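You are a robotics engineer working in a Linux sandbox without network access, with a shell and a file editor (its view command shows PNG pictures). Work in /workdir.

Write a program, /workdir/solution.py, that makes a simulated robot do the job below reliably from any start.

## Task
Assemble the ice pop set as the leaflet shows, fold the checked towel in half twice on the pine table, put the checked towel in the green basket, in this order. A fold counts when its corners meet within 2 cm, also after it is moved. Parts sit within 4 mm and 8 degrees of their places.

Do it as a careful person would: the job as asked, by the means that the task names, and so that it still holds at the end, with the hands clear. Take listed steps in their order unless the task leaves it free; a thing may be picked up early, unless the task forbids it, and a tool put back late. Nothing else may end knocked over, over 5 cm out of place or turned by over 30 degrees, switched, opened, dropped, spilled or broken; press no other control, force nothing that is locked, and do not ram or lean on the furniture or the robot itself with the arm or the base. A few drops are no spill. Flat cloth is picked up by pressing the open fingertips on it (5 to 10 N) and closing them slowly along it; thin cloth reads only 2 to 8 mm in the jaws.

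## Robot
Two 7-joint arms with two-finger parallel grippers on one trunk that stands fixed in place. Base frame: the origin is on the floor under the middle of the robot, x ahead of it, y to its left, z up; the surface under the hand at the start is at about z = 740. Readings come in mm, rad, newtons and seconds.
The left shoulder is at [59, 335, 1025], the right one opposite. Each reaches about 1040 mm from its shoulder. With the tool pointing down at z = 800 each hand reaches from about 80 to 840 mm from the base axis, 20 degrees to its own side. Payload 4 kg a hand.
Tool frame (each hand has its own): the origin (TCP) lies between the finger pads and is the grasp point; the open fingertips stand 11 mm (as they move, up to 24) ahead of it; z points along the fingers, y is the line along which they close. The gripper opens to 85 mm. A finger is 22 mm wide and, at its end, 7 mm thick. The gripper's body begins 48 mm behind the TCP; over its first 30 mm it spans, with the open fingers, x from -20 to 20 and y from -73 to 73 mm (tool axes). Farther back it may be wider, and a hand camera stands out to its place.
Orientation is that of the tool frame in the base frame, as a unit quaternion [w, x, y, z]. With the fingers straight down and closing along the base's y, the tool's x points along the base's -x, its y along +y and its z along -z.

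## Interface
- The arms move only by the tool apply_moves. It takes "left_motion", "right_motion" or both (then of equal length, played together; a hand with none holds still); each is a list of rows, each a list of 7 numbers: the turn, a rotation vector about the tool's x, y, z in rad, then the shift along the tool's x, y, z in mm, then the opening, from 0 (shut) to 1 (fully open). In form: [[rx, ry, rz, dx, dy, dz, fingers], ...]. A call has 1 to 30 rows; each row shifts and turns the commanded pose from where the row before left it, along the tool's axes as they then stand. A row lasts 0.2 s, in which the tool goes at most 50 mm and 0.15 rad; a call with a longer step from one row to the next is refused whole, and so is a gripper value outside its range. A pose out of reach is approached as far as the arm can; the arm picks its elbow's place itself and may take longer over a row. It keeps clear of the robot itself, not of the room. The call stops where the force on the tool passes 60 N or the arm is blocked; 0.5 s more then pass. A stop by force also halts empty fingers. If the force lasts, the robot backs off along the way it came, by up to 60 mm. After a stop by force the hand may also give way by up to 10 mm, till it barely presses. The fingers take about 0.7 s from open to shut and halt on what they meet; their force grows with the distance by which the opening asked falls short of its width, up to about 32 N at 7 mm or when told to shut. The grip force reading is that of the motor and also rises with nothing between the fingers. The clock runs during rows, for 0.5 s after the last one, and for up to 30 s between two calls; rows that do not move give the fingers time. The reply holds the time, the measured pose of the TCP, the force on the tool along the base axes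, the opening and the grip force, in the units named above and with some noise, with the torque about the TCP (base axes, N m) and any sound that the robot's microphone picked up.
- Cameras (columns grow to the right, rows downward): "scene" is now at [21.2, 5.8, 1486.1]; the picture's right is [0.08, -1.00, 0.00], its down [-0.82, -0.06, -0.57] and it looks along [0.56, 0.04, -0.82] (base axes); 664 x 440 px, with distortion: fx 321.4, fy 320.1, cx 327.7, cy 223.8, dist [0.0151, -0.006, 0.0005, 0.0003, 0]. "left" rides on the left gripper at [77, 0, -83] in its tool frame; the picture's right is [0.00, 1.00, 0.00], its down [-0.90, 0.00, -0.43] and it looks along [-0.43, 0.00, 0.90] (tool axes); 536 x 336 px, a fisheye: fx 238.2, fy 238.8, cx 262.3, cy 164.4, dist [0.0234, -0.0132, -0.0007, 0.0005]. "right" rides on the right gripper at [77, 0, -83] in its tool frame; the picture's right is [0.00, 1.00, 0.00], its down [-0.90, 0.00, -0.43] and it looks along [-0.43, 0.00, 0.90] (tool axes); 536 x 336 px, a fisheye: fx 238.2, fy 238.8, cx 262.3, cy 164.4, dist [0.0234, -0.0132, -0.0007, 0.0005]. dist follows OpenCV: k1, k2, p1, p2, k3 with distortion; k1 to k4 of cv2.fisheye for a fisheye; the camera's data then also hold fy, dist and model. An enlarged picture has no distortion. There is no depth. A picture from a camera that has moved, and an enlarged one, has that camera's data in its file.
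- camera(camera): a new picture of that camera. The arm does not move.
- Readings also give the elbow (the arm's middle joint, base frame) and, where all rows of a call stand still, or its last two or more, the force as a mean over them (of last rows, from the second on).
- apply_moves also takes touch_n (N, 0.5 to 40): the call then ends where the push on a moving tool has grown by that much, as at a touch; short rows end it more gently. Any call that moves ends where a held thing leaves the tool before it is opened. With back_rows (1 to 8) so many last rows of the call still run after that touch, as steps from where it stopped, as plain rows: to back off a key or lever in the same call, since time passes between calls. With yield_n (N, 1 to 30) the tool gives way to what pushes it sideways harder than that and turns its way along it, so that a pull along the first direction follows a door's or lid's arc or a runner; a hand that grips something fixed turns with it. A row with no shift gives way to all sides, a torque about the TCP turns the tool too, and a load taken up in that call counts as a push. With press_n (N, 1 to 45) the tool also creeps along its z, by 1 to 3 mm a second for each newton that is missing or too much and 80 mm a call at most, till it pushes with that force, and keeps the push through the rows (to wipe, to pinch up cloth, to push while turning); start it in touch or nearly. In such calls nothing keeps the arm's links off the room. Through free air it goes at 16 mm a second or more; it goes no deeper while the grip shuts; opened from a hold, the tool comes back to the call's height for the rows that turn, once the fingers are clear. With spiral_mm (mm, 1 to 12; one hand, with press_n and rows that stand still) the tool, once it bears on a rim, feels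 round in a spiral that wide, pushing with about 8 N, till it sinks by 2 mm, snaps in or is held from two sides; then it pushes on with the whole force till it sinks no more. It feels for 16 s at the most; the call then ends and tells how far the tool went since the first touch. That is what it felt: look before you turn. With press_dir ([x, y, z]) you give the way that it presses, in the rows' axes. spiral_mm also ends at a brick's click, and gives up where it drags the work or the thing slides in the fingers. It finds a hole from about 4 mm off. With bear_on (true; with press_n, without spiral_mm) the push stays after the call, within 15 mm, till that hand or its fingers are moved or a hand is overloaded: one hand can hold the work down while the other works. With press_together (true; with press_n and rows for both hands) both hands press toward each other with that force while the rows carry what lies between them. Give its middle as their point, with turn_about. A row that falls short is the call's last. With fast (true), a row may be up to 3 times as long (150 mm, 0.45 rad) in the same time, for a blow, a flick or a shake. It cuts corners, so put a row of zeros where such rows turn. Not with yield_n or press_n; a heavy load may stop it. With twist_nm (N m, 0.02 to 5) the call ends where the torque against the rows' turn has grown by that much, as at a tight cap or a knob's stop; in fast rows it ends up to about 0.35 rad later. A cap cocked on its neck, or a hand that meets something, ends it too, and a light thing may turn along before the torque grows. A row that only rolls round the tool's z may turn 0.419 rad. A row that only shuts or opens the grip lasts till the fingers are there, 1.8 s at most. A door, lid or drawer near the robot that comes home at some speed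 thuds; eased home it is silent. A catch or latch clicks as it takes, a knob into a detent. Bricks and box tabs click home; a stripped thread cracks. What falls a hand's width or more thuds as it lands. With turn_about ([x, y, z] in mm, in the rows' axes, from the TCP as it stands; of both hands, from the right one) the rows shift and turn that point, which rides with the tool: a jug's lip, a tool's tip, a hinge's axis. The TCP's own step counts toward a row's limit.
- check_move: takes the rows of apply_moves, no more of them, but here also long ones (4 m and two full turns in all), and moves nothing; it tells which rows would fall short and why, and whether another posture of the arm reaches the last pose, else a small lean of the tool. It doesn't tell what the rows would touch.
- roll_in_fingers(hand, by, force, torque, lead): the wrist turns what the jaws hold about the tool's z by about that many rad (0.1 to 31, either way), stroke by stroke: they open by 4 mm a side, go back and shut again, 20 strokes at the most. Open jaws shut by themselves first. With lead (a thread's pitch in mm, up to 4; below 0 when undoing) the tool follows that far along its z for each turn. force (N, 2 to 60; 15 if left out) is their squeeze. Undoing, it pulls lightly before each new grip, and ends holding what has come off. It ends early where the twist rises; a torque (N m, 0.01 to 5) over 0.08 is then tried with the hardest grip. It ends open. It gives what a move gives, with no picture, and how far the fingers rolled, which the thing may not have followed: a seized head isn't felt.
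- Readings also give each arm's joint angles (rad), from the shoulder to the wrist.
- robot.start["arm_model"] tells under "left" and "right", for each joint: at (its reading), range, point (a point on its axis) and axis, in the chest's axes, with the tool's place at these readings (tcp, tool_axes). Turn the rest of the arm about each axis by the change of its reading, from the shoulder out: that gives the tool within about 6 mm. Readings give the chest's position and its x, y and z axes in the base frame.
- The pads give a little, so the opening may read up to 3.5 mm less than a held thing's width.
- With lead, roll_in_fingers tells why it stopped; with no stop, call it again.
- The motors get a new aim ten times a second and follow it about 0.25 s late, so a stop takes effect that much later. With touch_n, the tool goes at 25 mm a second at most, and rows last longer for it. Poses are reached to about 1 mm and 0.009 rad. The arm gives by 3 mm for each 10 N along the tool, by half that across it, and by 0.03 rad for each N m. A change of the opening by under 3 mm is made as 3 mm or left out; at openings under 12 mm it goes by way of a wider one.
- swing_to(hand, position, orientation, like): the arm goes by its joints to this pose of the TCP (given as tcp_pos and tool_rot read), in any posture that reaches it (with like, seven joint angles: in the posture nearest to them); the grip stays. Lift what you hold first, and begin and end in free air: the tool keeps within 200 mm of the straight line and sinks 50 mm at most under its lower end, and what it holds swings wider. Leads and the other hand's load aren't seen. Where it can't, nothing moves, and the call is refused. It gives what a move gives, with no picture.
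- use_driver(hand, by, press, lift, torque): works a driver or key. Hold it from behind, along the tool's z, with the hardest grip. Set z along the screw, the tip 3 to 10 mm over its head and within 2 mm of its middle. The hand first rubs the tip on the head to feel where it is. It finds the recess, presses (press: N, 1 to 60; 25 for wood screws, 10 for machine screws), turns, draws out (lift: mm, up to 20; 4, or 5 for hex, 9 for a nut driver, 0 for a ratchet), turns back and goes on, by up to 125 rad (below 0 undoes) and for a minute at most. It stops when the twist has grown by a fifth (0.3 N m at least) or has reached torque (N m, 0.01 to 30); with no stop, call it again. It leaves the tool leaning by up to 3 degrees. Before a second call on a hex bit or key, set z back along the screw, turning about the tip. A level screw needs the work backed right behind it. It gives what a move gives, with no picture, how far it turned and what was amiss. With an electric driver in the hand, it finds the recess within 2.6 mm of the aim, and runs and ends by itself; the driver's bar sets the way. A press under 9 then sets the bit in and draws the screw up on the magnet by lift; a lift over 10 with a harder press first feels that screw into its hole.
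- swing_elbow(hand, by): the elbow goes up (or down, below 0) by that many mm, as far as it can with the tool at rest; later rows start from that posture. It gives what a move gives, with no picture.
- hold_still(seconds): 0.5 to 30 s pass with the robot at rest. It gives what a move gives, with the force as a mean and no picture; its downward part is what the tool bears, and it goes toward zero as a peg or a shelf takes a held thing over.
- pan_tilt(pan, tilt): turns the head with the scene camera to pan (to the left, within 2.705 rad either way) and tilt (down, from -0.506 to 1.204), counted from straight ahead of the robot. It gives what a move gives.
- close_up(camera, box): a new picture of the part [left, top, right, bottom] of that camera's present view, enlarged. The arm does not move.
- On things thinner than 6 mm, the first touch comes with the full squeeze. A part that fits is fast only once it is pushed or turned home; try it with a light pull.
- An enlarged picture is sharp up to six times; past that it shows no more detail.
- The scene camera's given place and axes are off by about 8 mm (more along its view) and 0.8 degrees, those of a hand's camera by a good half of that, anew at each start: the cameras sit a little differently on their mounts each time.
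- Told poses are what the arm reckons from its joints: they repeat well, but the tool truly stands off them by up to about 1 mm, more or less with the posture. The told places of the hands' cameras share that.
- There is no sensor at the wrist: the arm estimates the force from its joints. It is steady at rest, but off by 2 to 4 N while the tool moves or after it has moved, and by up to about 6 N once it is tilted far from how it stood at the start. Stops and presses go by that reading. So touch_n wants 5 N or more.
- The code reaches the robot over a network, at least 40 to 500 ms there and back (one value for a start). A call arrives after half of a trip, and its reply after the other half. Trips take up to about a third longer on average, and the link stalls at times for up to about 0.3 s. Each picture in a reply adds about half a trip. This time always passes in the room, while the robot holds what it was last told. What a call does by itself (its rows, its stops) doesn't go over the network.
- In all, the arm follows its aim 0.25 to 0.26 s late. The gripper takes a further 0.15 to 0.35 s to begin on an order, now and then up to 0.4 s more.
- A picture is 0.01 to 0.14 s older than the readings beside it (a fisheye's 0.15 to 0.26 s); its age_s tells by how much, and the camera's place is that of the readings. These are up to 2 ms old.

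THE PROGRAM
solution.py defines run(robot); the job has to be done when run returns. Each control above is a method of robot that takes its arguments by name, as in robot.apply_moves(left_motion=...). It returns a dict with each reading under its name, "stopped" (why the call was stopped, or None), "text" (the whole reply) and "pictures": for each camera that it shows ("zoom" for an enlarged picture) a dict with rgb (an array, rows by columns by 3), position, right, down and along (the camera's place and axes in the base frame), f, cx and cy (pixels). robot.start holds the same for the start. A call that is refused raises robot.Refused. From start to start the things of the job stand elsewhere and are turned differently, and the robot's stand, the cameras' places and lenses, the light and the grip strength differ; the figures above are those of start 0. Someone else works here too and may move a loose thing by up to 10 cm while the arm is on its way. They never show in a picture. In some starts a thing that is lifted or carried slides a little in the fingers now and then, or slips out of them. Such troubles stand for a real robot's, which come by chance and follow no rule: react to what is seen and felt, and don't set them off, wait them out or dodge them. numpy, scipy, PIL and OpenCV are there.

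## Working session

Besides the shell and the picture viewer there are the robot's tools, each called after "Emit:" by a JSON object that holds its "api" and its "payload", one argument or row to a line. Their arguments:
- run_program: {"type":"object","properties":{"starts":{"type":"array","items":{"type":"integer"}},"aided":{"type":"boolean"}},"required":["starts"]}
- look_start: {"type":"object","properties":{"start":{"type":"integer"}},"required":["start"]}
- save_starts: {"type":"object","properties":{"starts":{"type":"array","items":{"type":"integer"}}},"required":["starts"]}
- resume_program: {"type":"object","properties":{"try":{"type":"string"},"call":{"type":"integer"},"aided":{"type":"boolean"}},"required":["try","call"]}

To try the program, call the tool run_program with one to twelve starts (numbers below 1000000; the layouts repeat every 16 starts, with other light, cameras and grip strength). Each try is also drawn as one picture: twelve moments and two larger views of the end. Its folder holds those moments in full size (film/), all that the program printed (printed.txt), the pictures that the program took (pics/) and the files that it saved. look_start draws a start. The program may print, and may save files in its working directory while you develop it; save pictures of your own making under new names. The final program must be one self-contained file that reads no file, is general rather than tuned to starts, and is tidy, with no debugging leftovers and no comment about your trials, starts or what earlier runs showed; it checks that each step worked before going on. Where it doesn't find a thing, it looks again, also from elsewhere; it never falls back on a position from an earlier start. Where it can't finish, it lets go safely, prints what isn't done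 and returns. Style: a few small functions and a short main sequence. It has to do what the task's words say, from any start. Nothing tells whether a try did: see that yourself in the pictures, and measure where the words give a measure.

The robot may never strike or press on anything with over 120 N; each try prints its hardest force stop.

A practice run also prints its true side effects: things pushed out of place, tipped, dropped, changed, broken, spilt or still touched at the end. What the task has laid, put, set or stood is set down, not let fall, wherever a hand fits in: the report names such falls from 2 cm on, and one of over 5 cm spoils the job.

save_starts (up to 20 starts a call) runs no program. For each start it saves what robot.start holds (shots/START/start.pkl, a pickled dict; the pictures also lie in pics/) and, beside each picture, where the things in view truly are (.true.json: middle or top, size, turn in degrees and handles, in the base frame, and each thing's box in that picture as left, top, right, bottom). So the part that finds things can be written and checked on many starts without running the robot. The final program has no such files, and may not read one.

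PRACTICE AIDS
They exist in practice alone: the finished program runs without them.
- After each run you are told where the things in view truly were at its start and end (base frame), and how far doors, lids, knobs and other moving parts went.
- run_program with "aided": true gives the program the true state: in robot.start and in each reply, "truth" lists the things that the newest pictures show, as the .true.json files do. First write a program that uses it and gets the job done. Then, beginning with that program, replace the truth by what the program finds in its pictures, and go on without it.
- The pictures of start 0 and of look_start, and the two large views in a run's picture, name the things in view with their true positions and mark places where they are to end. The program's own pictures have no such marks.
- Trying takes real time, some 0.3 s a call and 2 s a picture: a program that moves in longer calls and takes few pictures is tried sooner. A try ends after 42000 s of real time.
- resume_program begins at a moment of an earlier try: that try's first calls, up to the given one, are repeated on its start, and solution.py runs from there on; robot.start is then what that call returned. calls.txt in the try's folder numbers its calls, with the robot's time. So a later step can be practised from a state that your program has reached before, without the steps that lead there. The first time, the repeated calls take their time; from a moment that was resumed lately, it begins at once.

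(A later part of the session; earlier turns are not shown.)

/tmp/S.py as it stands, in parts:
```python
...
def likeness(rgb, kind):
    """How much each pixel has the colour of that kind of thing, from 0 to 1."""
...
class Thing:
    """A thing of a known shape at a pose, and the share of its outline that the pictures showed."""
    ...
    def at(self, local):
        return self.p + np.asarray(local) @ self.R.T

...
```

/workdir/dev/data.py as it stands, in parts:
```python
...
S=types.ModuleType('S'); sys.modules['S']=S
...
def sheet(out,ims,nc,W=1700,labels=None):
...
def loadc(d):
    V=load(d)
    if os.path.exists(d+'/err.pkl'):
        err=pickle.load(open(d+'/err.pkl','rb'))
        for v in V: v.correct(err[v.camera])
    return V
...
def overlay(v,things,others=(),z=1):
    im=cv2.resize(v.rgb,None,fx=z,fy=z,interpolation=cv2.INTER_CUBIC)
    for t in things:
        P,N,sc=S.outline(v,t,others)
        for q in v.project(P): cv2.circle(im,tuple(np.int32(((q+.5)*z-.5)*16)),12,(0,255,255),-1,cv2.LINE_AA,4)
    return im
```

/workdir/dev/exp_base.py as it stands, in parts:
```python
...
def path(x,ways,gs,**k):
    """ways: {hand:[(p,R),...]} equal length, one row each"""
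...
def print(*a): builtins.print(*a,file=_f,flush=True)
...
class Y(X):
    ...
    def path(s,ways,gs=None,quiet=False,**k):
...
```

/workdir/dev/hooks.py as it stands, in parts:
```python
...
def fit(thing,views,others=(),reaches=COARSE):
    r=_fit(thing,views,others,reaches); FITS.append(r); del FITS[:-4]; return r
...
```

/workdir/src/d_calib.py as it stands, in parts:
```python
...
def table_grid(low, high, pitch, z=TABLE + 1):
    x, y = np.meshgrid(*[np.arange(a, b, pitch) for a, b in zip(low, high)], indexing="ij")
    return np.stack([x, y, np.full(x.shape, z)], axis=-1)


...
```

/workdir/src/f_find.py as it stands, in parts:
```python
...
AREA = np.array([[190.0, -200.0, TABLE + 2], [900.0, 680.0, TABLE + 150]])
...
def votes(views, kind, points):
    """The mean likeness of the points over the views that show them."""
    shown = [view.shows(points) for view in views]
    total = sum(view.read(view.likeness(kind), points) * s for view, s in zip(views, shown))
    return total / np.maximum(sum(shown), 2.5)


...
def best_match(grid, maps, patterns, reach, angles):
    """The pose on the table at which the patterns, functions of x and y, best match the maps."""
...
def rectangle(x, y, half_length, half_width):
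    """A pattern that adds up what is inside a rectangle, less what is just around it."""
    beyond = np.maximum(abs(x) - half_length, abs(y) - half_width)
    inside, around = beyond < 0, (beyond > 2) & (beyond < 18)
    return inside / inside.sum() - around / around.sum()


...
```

```bash
cd /workdir; grep -v "swing\|take_stock" runs/011_start45/out.txt | cut -c1-260 | head -24; echo; grep -v "is_seated True\|held_part\|swing" runs/011_start35/out.txt | cut -c1-170 | head -64
```

```text
67 #14 calibrate 0.27
94 #17 measure mol 636,154,780 t1 s67 e-0.1,-0.3,0.2 T0 ends 0.67/0.58
102 #17 pick_up True mold seat 0 c0.1 1>0 w33:32.8 g18.7
109 #23 measure mol 325,131,880 t2 s52 e-0.2,-1.5,-1.6 T1 ends 0.52/0.42
109 #23 held_part slid [-1.87 -0.45  2.16] [ 0. -2. -0.]
115 #23 lower True d[-0.12 -0.64 -1.45] F[0.5 0.9 1.4]
118 #23 put_down rac 319,226,740 t0 s57 e-0.4,-1.5,0.5 T0
118 #26 is_seated True mol 324,131,788 t1 s35 e0.5,-1.0,-0.3 T0 dev 0.9
125 #29 measure mol 434,211,790 t2 s57 e0.1,-1.0,0.4 T0 ends 0.57/0.50
133 #29 pick_up True mold seat 1 c0.4 12>12 w33:32.4 g19.1
138 #35 measure mol 319,177,884 t178 s46 e0.3,-1.5,1.9 T2 ends 0.45/0.46
138 #35 held_part slid [ -3.8   -1.75 -71.96] [ 79. 159.  15.]
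  144.7 put_down apply l [320.2 170.6 886. ] F [1.4, 0.9, 1.2] w 32.4 19.1 q [ 1.3  1.5  0.4  1.4  0.5  2.  -2.6] the left wrist leant on something, up to 42 N stops so far: 1 stopped in row 14 (left hand): the arm was blocked (hand on something outside); the 
145 !! MISHAP in put_down the left hand was stopped (stopped in row 14 (left hand): the arm was blocked (hand on something outside); the commanded pose is now the measured one)
  146.4 withdraw apply l [320.1 170.9 885.9] F [1.4, 0.9, 1.4] w 44.5 0.1 q [ 1.3  1.5  0.4  1.4  0.5  2.  -2.6] the left wrist leant on something, up to 7 N heard: thud stops so far: 1
  147.5 withdraw apply l [320.9 168.1 885.7] F [0.6, 0.9, 1.9] w 44.5 0.0 q [ 1.3  1.5  0.4  1.4  0.5  2.  -2.6] the left wrist leant on something, up to 21 N stops so far: 2 stopped in row 2 (left hand): the arm was blocked; the commanded pose is now the meas
  149.1 withdraw apply l [320.7 167.8 955. ] F [1.4, 1.4, 1.4] w 44.5 0.2 q [ 1.4  1.4  0.6  1.5  0.5  2.  -2.4] the left wrist leant on something, up to 6 N stops so far: 2
  154.3 survey apply l [ 428.8  259.9 1099.8] F [1.0, -0.2, 0.3] w 44.5 0.1 q [ 1.3 -0.   1.   1.7  0.2  1.2 -2.9] stops so far: 2
  158.1 survey apply l [ 519.2  457.9 1122.8] F [0.6, -0.3, 1.0] w 44.5 0.0 q [-0.2  0.5  0.6  1.  -0.6  1.9 -0.9] stops so far: 2
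  163.0 survey apply l [ 572.2  295.  1078.1] F [1.0, -0.3, -0.2] w 44.5 0.1 q [ 0.2  0.6  0.3  0.9 -0.2  1.8  0.1] stops so far: 2
  167.6 survey apply l [ 520.1  130.6 1107.9] F [1.4, -0.2, 2.5] w 44.5 0.1 q [0.6 0.6 0.  0.9 0.3 1.8 1.1] stops so far: 2
  171.2 survey apply l [ 453.2  309.5 1081.1] F [1.2, -0.6, -0.3] w 44.5 0.0 q [ 0.2  0.   0.2  1.7 -0.1  1.1  0.6] stops so far: 2
  178.1 survey apply l [ 429.1  259.6 1099.1] F [0.1, -0.7, 0.0] w 44.5 0.1 q [ 0.4  0.   0.1  1.7  0.1  1.2 -2.8] stops so far: 2
  181.6 survey apply l [ 520.1  458.1 1122.1] F [1.0, -1.0, -2.4] w 44.5 0.0 q [-0.4  0.5  0.2  1.  -0.4  1.8 -1.1] stops so far: 2

58 #14 calibrate 0.30
58 #14 take_stock filled [] rac 264,206,740 t0 s67 e0.5,2.4,0.5 T0 | red 386,235,769 t90 s83 e0.3,1.6,-0.2 T90 | ora 585,326,784 t0 s69 e0.5,0.8,0.3 T0 | gre 498,217,768 
82 #17 measure mol 379,28,778 t1 s56 e0.7,0.7,-1.9 T0 ends 0.56/0.47
92 #17 pick_up True mold seat 3 c0.5 11>12 w33:32.4 g4.7
98 #23 measure mol 267,165,883 t3 s43 e0.4,-0.4,-1.6 T1 ends 0.43/0.33
102 #23 lower True d[-0.52  0.11 -1.57] F[ 0.9 -0.2  1.3]
105 #23 put_down rac 265,205,740 t0 s45 e1.1,0.5,0.5 T0
105 #26 is_seated False mol 270,163,787 t2 s28 e0.6,-0.6,-0.9 T0 dev 1.0
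105 !! MISHAP in transfer the mold part does not sit right
129 #32 take_stock filled [3] rac 265,208,740 t0 s61 e0.7,2.7,0.5 T0 | red 387,235,769 t90 s82 e0.6,1.7,0.1 T90 | ora 585,326,785 t1 s70 e0.9,0.6,0.6 T0 | gre 498,217,768
147 #35 measure mol 461,288,789 t1 s69 e1.3,1.1,-0.7 T0 ends 0.69/0.55
154 #35 pick_up True mold seat 2 c0.9 12>12 w33:33.1 g19.6
161 #41 measure mol 273,205,888 t8 s42 e4.3,-7.9,4.5 T1 ends 0.42/0.38
163 #47 measure mol 269,214,882 t7 s37 e2.4,-4.8,4.1 T9 ends 0.37/0.32
164 #53 measure mol 273,206,884 t7 s41 e4.5,-8.8,4.9 T2 ends 0.41/0.39
166 #59 measure mol 269,215,881 t7 s38 e1.8,-3.5,4.4 T9 ends 0.38/0.32
168 #65 measure mol 273,207,884 t7 s42 e4.0,-8.4,4.9 T2 ends 0.42/0.41
170 #71 measure mol 269,215,881 t7 s39 e1.9,-4.4,4.4 T9 ends 0.39/0.33
172 !! MISHAP in put_down the part would not go in
198 #77 take_stock filled [3] rac 264,208,740 t0 s63 e0.5,2.6,0.5 T0 | red 386,235,770 t90 s82 e0.4,1.6,-0.3 T90 | ora 585,325,785 t1 s70 e0.7,0.4,0.5 T0 | gre 498,217,76
219 #80 measure mol 611,233,778 t0 s67 e0.8,0.1,-2.2 T0 ends 0.67/0.54
226 #80 pick_up True mold seat 2 c0.9 12>12 w33:32.4 g5.5
233 #86 measure mol 270,212,890 t4 s44 e1.0,-2.2,3.7 T1 ends 0.44/0.36
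235 #92 measure mol 271,211,883 t0 s40 e1.3,-2.4,3.5 T4 ends 0.40/0.35
  238.1 lower apply l [272.8 207.4 841.1] F [1.8, 0.2, 0.5] w 32.0 18.9 q [ 0.   0.6 -0.8  2.2  0.6  0.9 -0.2] stopped in row 1 (left hand): the force on the tool changed
238 #92 lower False d[-0.3   0.82 22.74] F[1.8 0.2 0.5]
240 #98 measure mol 270,211,889 t4 s40 e-0.2,-0.1,-1.6 T6 ends 0.40/0.38
241 #104 measure mol 271,211,884 t1 s40 e-0.3,-0.2,-1.4 T3 ends 0.40/0.36
  245.8 lower apply l [273.  207.9 811.2] F [0.1, -0.5, 2.6] w 32.0 18.7 q [ 0.   0.6 -0.8  2.3  0.7  0.7 -0.3] stopped in row 2 (left hand): the force on the tool change
246 #104 lower True d[ 0.34  0.01 -0.46] F[ 0.1 -0.5  2.6]
248 #104 put_down rac 265,207,740 t0 s46 e-0.3,0.9,0.5 T0
248 #107 is_seated False mol 271,212,786 t2 s24 e0.6,0.3,-2.2 T0 dev 2.7
248 !! MISHAP in transfer the mold part does not sit right
274 #113 take_stock filled [2, 3] rac 265,209,740 t0 s57 e-0.5,2.9,0.5 T0 | red 386,235,769 t90 s80 e0.4,1.7,-0.6 T90 | ora 584,326,784 t0 s70 e0.1,0.6,0.5 T0 | gre 498,2
293 #116 measure mol 357,366,781 t1 s53 e1.0,0.5,1.0 T0 ends 0.53/0.48
300 #116 pick_up True mold seat 1 c1.4 12>12 w33:33.1 g19.6
307 #122 measure mol 275,254,884 t4 s46 e2.5,-5.0,2.4 T1 ends 0.46/0.42
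309 #128 measure mol 271,259,884 t5 s42 e2.9,-5.5,3.9 T4 ends 0.42/0.42
310 #134 measure mol 272,258,883 t1 s41 e2.0,-4.8,3.8 T9 ends 0.41/0.39
  314.3 lower apply l [268.9 263.8 832. ] F [0.9, -1.8, 0.7] w 33.1 19.9 q [-0.2  0.4 -0.8  2.4  0.6  0.6  0.1] stopped in row 1 (left hand): the force on the tool change
314 #134 lower False d[ 0.36 -0.32  9.79] F[ 0.9 -1.8  0.7]
316 #140 measure mol 271,258,884 t0 s41 e2.6,-4.5,3.5 T8 ends 0.41/0.38
  319.9 lower apply l [268.9 265.8 832.2] F [0.3, -0.2, 1.0] w 33.1 19.9 q [-0.3  0.4 -0.8  2.4  0.6  0.6  0.1] stopped in row 1 (left hand): the force on the tool change
320 #140 lower False d[ 0.07 -0.21 10.47] F[ 0.3 -0.2  1. ]
321 #146 measure mol 271,260,883 t0 s41 e2.1,-4.7,3.1 T9 ends 0.41/0.39
  325.4 lower apply l [268.2 268.2 831.1] F [0.4, -0.9, 0.5] w 33.1 19.9 q [-0.2  0.4 -0.7  2.4  0.6  0.6  0.1] stopped in row 1 (left hand): the force on the tool change
325 #146 lower False d[-0.19  0.21  9.49] F[ 0.4 -0.9  0.5]
327 #152 measure mol 271,262,883 t0 s42 e2.7,-4.9,3.1 T8 ends 0.42/0.39
  331.0 lower apply l [268.3 271.3 831.5] F [-0.4, 0.0, 1.7] w 33.1 20.2 q [-0.3  0.4 -0.7  2.5  0.6  0.6  0.1] stopped in row 1 (left hand): the force on the tool change
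331 #152 lower False d[ 0.43 -0.22 10.03] F[-0.4  0.   1.7]
332 !! MISHAP in put_down the part would not go in
358 #158 take_stock filled [1, 2, 3] rac 263,219,740 t0 s53 e0.0,3.0,0.5 T0 | red 386,235,769 t90 s79 e0.2,1.6,-1.2 T90 | ora 585,326,784 t0 s69 e0.8,1.0,-0.5 T0 | gre 49
386 #161 measure mol 337,88,756 t90 s71 e1.0,0.8,0.3 T89 ends 0.71/0.51
393 #161 pick_up True mold seat None c0.8 8>8 w31:31.7 g19.9
397 #164 measure mol 402,160,862 t87 s73 e1.4,1.0,-0.3 T87 ends 0.73/0.50
400 #164 lower True d[-0.54  1.08 -0.71] F[1.  0.1 1.8]
403 #164 put_down rac 263,219,740 t0 s53 e0.0,3.0,0.5 T0
403 #167 measure mol 398,160,768 t87 s55 e1.3,0.9,2.2 T89 ends 0.55/0.45
414 #170 measure mol 397,160,768 t89 s76 e-0.1,0.7,1.6 T89 ends 0.76/0.54
421 #170 pick_up True mold seat 0 c3.5 27>60 w33:32.8 g19.8
430 #176 measure mol 270,315,879 t2 s57 e1.2,1.7,-2.6 T1 ends 0.57/0.44
434 #176 lower True d[-0.85  0.87 -0.36] F[-0.8  2.9 -1.3]
437 #176 put_down rac 264,218,740 t0 s51 e1.0,2.5,0.5 T0
444 #182 measure pur 579,138,783 t0 s65 e1.1,1.3,-1.1 T0
```

```bash
cd /workdir; cat > dev/show.py <<'E'
"""show.py RUN i,j,k.. [ncol] : logged views with the fit from the truth-less guess"""
import sys; sys.path.insert(0,'/workdir/dev')
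from data import *
V=loadc(sys.argv[1]); idx=eval(sys.argv[2])
sheet('a.png',[V[i].rgb for i in idx],int(sys.argv[3]) if len(sys.argv)>3 else 3,1500,[f'{i} {V[i].tag} {V[i].camera}' for i in idx])
E
cat > /tmp/t.py <<'E'
import sys; sys.path.insert(0,'/workdir/dev')
from data import *
ims=[]
for d,i in [('runs/011_start35',38),('runs/011_start35',104),('runs/011_start45',32),('runs/011_start32',14)]:
    V=loadc(d)[i:i+3]; p=V[0].e['point']
    m=S.fit(S.Thing('mold',p,np.eye(3)),V)
    ims+=[overlay(v,[m]) for v in V]+[v.likeness('mold') for v in V]
sheet('a.png',ims,6,1900)
E
python3 /tmp/t.py
```

```text
(no output)
```

View /workdir/pics/a.png

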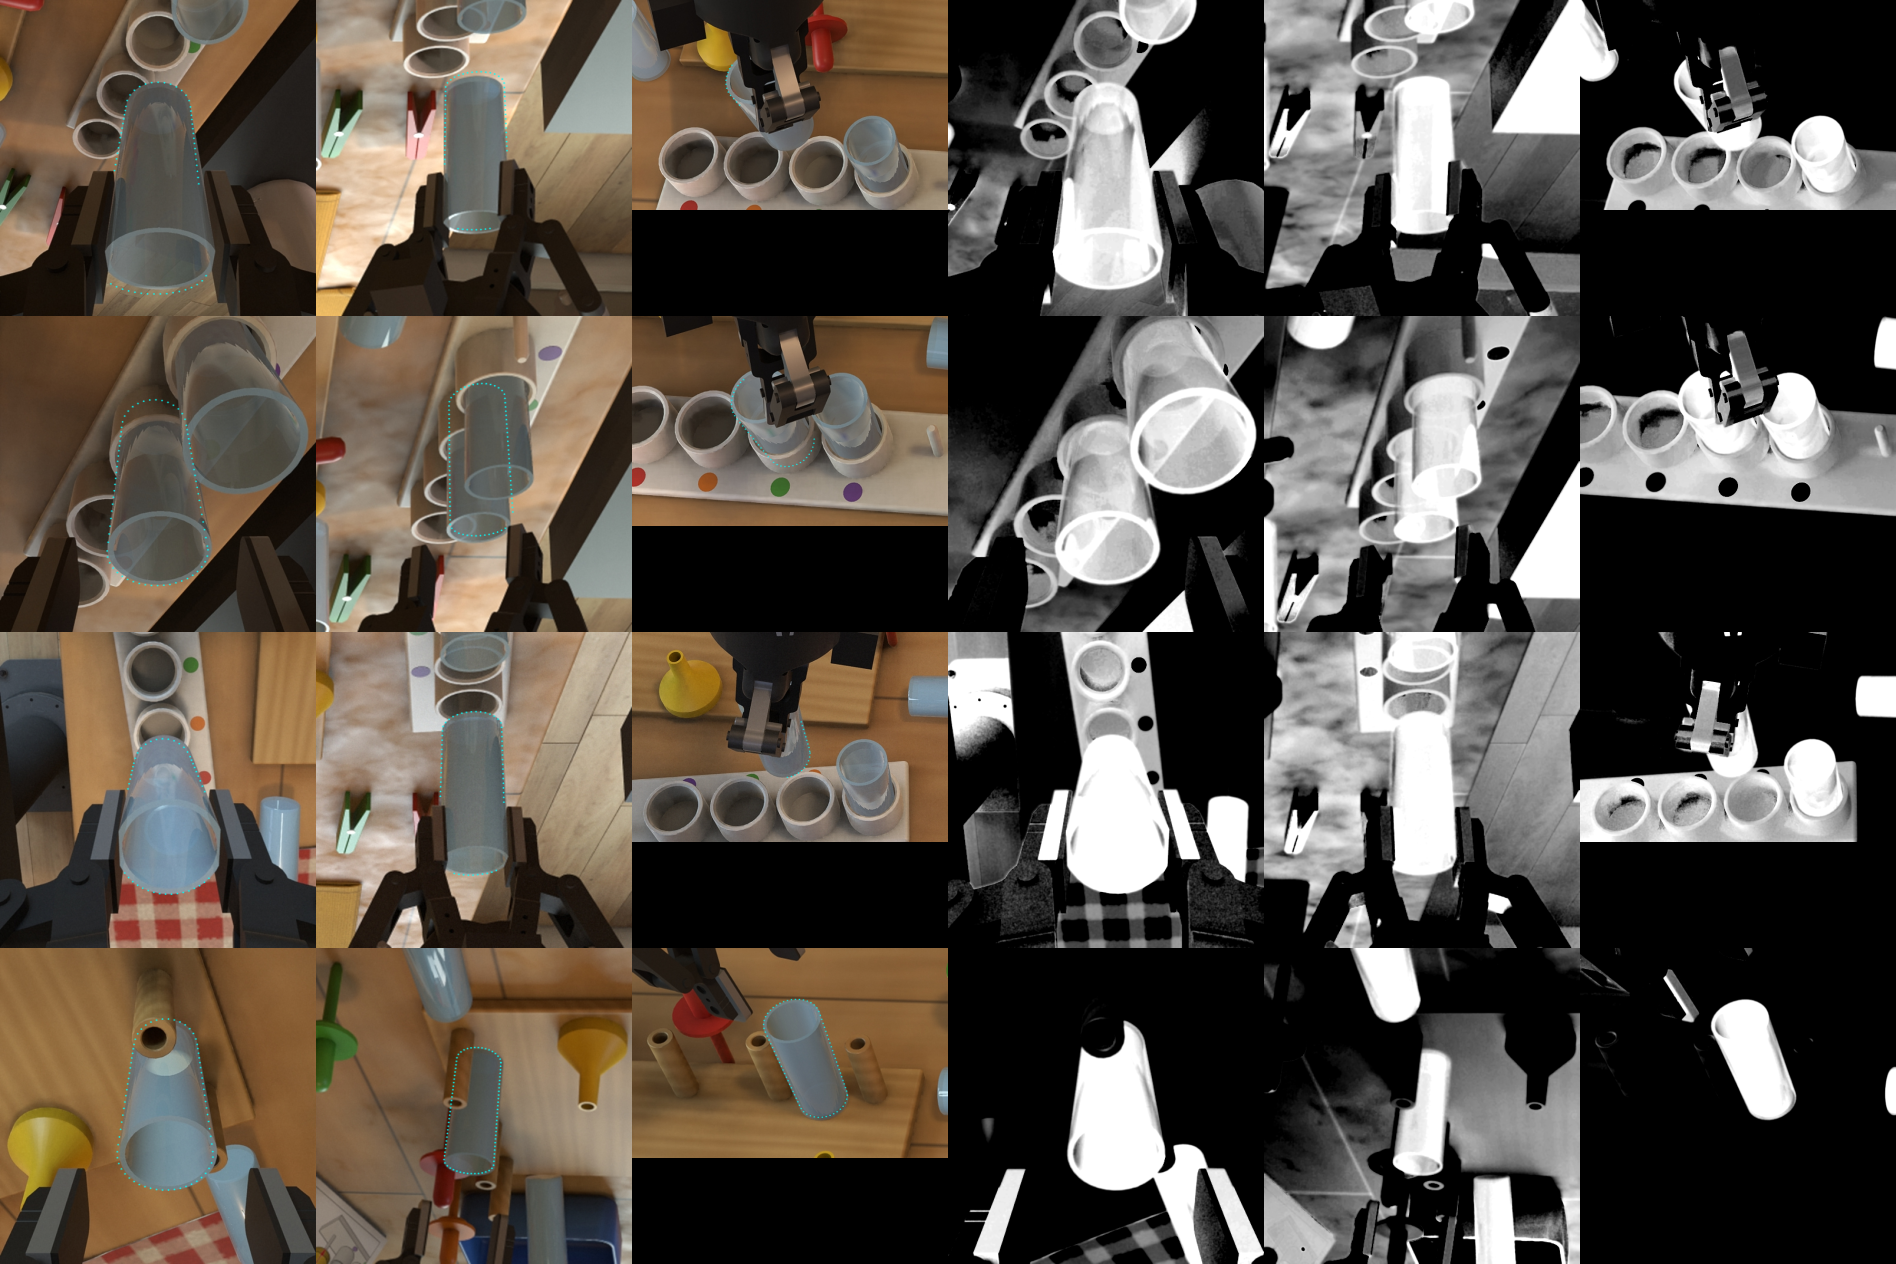

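```bash
cd /workdir; for s in 36 39 41; do echo == $s; grep -h "held_part\|MISHAP\|lower False\|apply\|check\|swing\|seat None\|pick_up False" runs/011_start$s/out.txt | cut -c1-200 | awk '!/held_part/ || /[ \[-]([4-9]|[1-9][0-9])\.[0-9 \]]/'; done; grep -h "is_seated" runs/011_start{36,39,41}/out.txt | awk '{print $5,$8,$9,$NF}' | sort | tr '\n' ';'; grep -n "put_down rac" runs/011_start{35,36,39,41}/out.txt | awk '{print $7,$8}' | tr '\n' ';'
```

```text
== 36
  check: left hand would fall short: row 11, 12, 13, 14, 15 (row 11: joint 1, 6 at its end (1 is at the shoulder); short by 7.0 mm and 0.052 rad; another posture of the arm reaches the last pose)
  57.4 survey swing l [ 520.3  131.  1108.6] F [-0.9, 0.6, -0.3] w 85.2 0.1 q [0.6 0.6 0.  0.9 0.3 1.8 1. ] 
127 #41 held_part slid [ -8.1   -3.47 -72.96] [ -46. -172.   -9.]
  130.9 put_down apply l [364.6 261.  903.8] F [-2.0, -0.2, -1.8] w 32.5 17.9 q [-0.1  0.  -0.1  2.5 -0.9  0.3 -1.1] left hand out of reach, approached as far as the arm can: row 6 (row 6: joint 4 at 
131 !! MISHAP in put_down the left hand was stopped (out of reach)
  188.0 lower apply l [364.4 260.8 827. ] F [1.2, 0.4, -0.6] w 32.9 18.4 q [ 0.2  0.5 -0.2  2.1  0.4  0.7 -2.7] stopped in row 2 (left hand): the force on the tool changed by as much as was asked; the
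217 !! MISHAP in transfer no part for the next step was found or could be gripped
284 #80 pick_up True mold seat None c3.1 18>8 w33:33.5 g18.4
322 #95 held_part slid [-4.86 -0.16 -3.11] [-0.  0.  0.]
  328.3 lower apply l [339.8 370.1 819.4] F [-2.8, 2.8, 0.4] w 32.9 18.9 q [-1.3  1.1 -0.6  1.9 -0.3  1.  -0.6] stopped in row 2 (left hand): the force on the tool changed by as much as was asked; the
  355.5 lower apply l [374.7 217.4 863.1] F [-0.6, 1.2, -0.4] w 14.3 27.8 q [-0.1  0.4 -0.6  2.1  0.4  0.7 -1.6] stopped in row 3 (left hand): the force on the tool changed by as much as was asked; th
454 #161 held_part slid [ 3.77 -2.2  -4.86] [-3.  2. -0.]
  460.3 lower apply l [390.3 175.7 802.3] F [0.9, 1.0, 0.4] w 13.6 33.3 q [-0.3  0.8 -1.   2.1  0.9  0.8  0. ] stopped in row 3 (left hand): the force on the tool changed by as much as was asked; the 
== 39
  98.5 lower apply l [334.5 258.9 824.4] F [0.8, 0.0, 2.6] w 33.3 18.7 q [ 0.2  0.5 -0.   2.1 -0.   0.7 -0.2] stopped in row 2 (left hand): the force on the tool changed by as much as was asked; the c
  127.4 lower apply l [332.3 302.8 824.8] F [0.1, 0.3, 0.8] w 33.3 19.1 q [ 0.5  0.4  0.3  2.3  0.   0.6 -2.3] stopped in row 2 (left hand): the force on the tool changed by as much as was asked; the 
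  185.1 lower apply l [331.5 399.6 824.8] F [1.9, 0.2, 2.2] w 33.3 18.3 q [-0.2  0.4  0.2  2.2 -0.3  0.7 -0.3] stopped in row 2 (left hand): the force on the tool changed by as much as was asked; the 
316 #101 pick_up True orange seat None c1.9 46>8 w8:7.5 g28.7
324 #104 held_part slid [4.01 0.72 1.04] [ 0.  0. -1.]
== 41
116 #23 held_part slid [-0.56 -1.03 -4.52] [-1. -1.  0.]
  126.7 lower apply l [302.8 248.1 820.1] F [2.2, 2.2, 0.8] w 32.0 17.1 q [-0.3  0.6 -0.7  2.2  0.5  0.8 -0.6] stopped in row 2 (left hand): the force on the tool changed by as much as was asked; the 
  189.9 lower apply l [307.5 343.9 825. ] F [2.1, 2.8, 1.1] w 33.1 17.7 q [-0.8  0.6 -0.5  2.2  0.   0.8 -0.7] stopped in row 2 (left hand): the force on the tool changed by as much as was asked; the 
  223.1 lower apply l [311.5 389.3 824.1] F [2.9, 2.0, 2.1] w 33.1 17.6 q [-0.8  0.6 -0.5  2.1  0.1  0.8 -0.7] stopped in row 2 (left hand): the force on the tool changed by as much as was asked; the 
283 #83 pick_up True orange seat None c1.7 30>30 w8:7.5 g25.8
359 #104 pick_up True green seat None c0.8 18>7 w14:14.4 g22.4
436 #125 pick_up True purple seat None c2.5 14>30 w8:7.5 g25.3
  523.0 lower apply l [298.8 195.7 802.7] F [1.5, 0.8, 1.2] w 12.7 24.6 q [ 0.1  0.6 -0.7  2.2  0.6  0.7 -0.3] stopped in row 3 (left hand): the force on the tool changed by as much as was asked; the 
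fun s57 e-1.3,0.6,-0.2 0.7;fun s65 e-1.0,-0.8,2.3 2.5;fun s66 e-0.4,1.2,0.7 0.9;gre s40 e-0.1,-0.2,1.8 2.0;gre s51 e2.0,-0.3,-0.4 1.9;gre s54 e-1.6,-0.3,1.6 1.9;mol s32 e0.7,0.2,-0.2 0.9;mol s32 e0.7,1.0,1.6 1.7;mol s34 e-1.0,0.1,1.7 1.9;mol s35 e-1.2,-0.2,0.6 0.8;mol s35 e0.3,-0.2,1.0 1.4;mol s35 e0.4,-0.8,-0.7 0.9;mol s35 e0.8,-1.9,-0.5 1.0;mol s35 e0.9,0.0,-0.9 1.1;mol s37 e1.4,1.3,0.0 0.5;mol s40 e1.3,2.7,0.5 2.2;mol s41 e1.4,0.2,0.4 1.7;mol s43 e1.5,0.7,0.5 1.5;mol s44 e-0.6,1.3,0.8 2.4;mol s45 e0.2,1.2,-0.2 0.5;mol s47 e1.1,0.1,0.5 2.3;mol s48 e1.2,0.4,0.4 2.1;ora s47 e0.9,0.1,0.2 0.9;ora s49 e1.6,-0.7,0.0 0.8;ora s52 e-0.7,0.2,0.5 0.6;pur s44 e1.4,-0.3,0.2 2.0;pur s48 e0.8,0.1,0.3 0.5;pur s57 e-0.4,0.7,0.7 0.6;red s47 e1.8,0.0,-0.0 0.9;red s60 e0.6,0.7,0.6 0.6;red s67 e-0.8,0.1,0.8 1.0;s45 e1.1,0.5,0.5;s46 e-0.3,0.9,0.5;s53 e0.0,3.0,0.5;s51 e1.0,2.5,0.5;s47 e0.2,1.6,0.5;s49 e0.2,2.7,0.5;s52 e1.2,2.6,0.5;s44 e0.4,2.3,0.5;s49 e1.5,0.3,0.5;s47 e0.7,0.5,0.5;s43 e0.6,-0.8,0.5;s63 e1.1,1.3,0.5;s50 e0.0,-0.3,0.5;s49 e0.3,0.0,0.5;s51 e0.5,-0.2,0.5;s44 e0.3,-0.3,0.5;s47 e0.1,-0.1,0.5;s42 e0.5,0.4,0.5;s59 e-1.3,0.6,0.5;s56 e-1.4,0.4,0.5;s62 e-1.6,0.8,0.5;s63 e-1.3,0.7,0.5;s59 e-1.5,0.9,0.5;s59 e-1.2,0.9,0.5;s31 e-1.3,0.8,0.5;s31 e-1.3,0.8,0.5;s58 e-1.2,1.0,0.5;s44 e-0.9,1.1,0.5;s51 e-0.1,1.4,0.5;s57 e-0.1,1.6,0.5;s54 e-0.2,1.6,0.5;s52 e-0.3,1.6,0.5;s52 e-0.4,1.8,0.5;s52 e-0.4,1.8,0.5;s42 e-0.9,2.0,0.5;s42 e-0.9,2.0,0.5;s47 e-0.4,1.8,0.5;s47 e-0.4,1.8,0.5;s44 e-0.6,1.7,0.5;s53 e0.1,1.2,0.5;
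```

```bash
cd /workdir; cat > /tmp/t.py <<'E'
import sys; sys.path.insert(0,'/workdir/dev')
from data import *
ims=[]
for d in ['runs/011_start35','runs/011_start45','runs/011_start36']:
    V=loadc(d); A=[v for v in V if v.tag=='survey'][-6:]
    grid = S.table_grid(S.AREA[0][:2], S.AREA[1][:2], 4, 748)
    m=S.votes(A,'rack',grid)
    p,R,sc=S.best_match(grid,[m],lambda x,y:[S.rectangle(x,y,120,32)],150,np.arange(0,np.pi,.05))
    print(d,p,sc)
    for end in(1,-1):
        r=S.fit(S.Thing('rack',p,R*[end,end,1]),A); print(r.p,r.seen,[round(float(S.votes(A,c,r.at([s+S.DOT]))[0]),2) for c,s in zip(S.STICKS,S.SOCKETS)])
    ims+=[m[::-1,::-1],overlay(A[2],[r]),overlay(A[5],[r])]
sheet('a.png',ims,3,1500)
E
python3 /tmp/t.py; grep take_stock runs/011_start36/out.txt | cut -c1-420
```

```text
runs/011_start35 [714. 352. 740.] 0.48130128
[716.59 351.67 740.  ] 0.3132334135511519 [0.0, 0.0, 0.0, 0.02]
[716.61 351.14 740.  ] 0.3347928099400901 [0.0, 0.0, 0.0, 0.0]
runs/011_start45 [222. 556. 740.] 0.5606463
[212.88 555.37 740.  ] 0.22219217485179202 [0.0, 0.0, 0.0, 0.0]
[212.93 559.96 740.  ] 0.20624690136458632 [0.0, 0.0, 0.0, 0.0]
runs/011_start36 [362. 260. 740.] 0.6379749
[360.02 259.61 740.  ] 0.5728154938634435 [0.0, 0.0, 0.0, 0.0]
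[360.14 259.27 740.  ] 0.6310814033952514 [0.33, 0.33, 0.33, 0.5]
64 #14 take_stock filled [] rac 360,258,740 t0 s79 e1.1,1.5,0.5 T0 | red 622,189,798 t1 s80 e-0.4,0.3,0.3 T0 | ora 622,313,798 t3 s68 e0.4,-0.3,-0.2 T0 | gre 684,250,783 t1 s80 e0.0,-0.2,-0.8 T0 | pur 694,159,783 t0 s79 e-0.3,0.5,-0.9 T0 | fun 489,314,775 t1 s72 e0.3,1.2,-1.2 T0 | mol 545,141,790 t0 s85 e0.4,0.7,0.3 T0 | mol 651,35,781 t1 s85 e-0.1,1.5,0.6 T0 | mol 459,251,790 t1 s84 e0.4,0.1,0.3 T0 | mol 477,133,790
151 #47 take_stock filled [3] rac 360,259,740 t0 s69 e0.8,2.2,0.5 T0 | red 622,189,798 t0 s79 e-0.2,0.2,-0.5 T0 | ora 622,313,798 t3 s68 e0.5,-0.4,-0.2 T0 | gre 684,250,783 t1 s79 e-0.0,-0.2,-0.8 T0 | pur 694,158,783 t0 s78 e-0.3,0.5,-0.9 T0 | fun 491,316,775 t1 s72 e0.5,0.6,-1.1 T0 | mol 476,133,790 t0 s86 e0.5,0.9,-0.2 T0 | mol 473,249,790 t0 s82 e0.9,0.3,0.5 T0 | mol 411,285,756 t89 s82 e0.5,0.7,-0.0 T89
250 #77 take_stock filled [1, 2, 3] rac 360,259,740 t0 s63 e1.1,1.3,0.5 T0 | red 622,189,798 t1 s78 e-0.5,0.1,0.5 T0 | ora 623,313,798 t3 s66 e0.6,-0.2,-0.0 T0 | gre 684,250,784 t1 s78 e0.0,-0.2,-0.4 T0 | pur 694,159,783 t1 s76 e-0.2,0.7,-0.5 T0 | fun 491,315,775 t1 s72 e0.3,0.4,-1.2 T0 | mol 424,292,756 t88 s91 e1.1,0.3,-0.2 T89
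```

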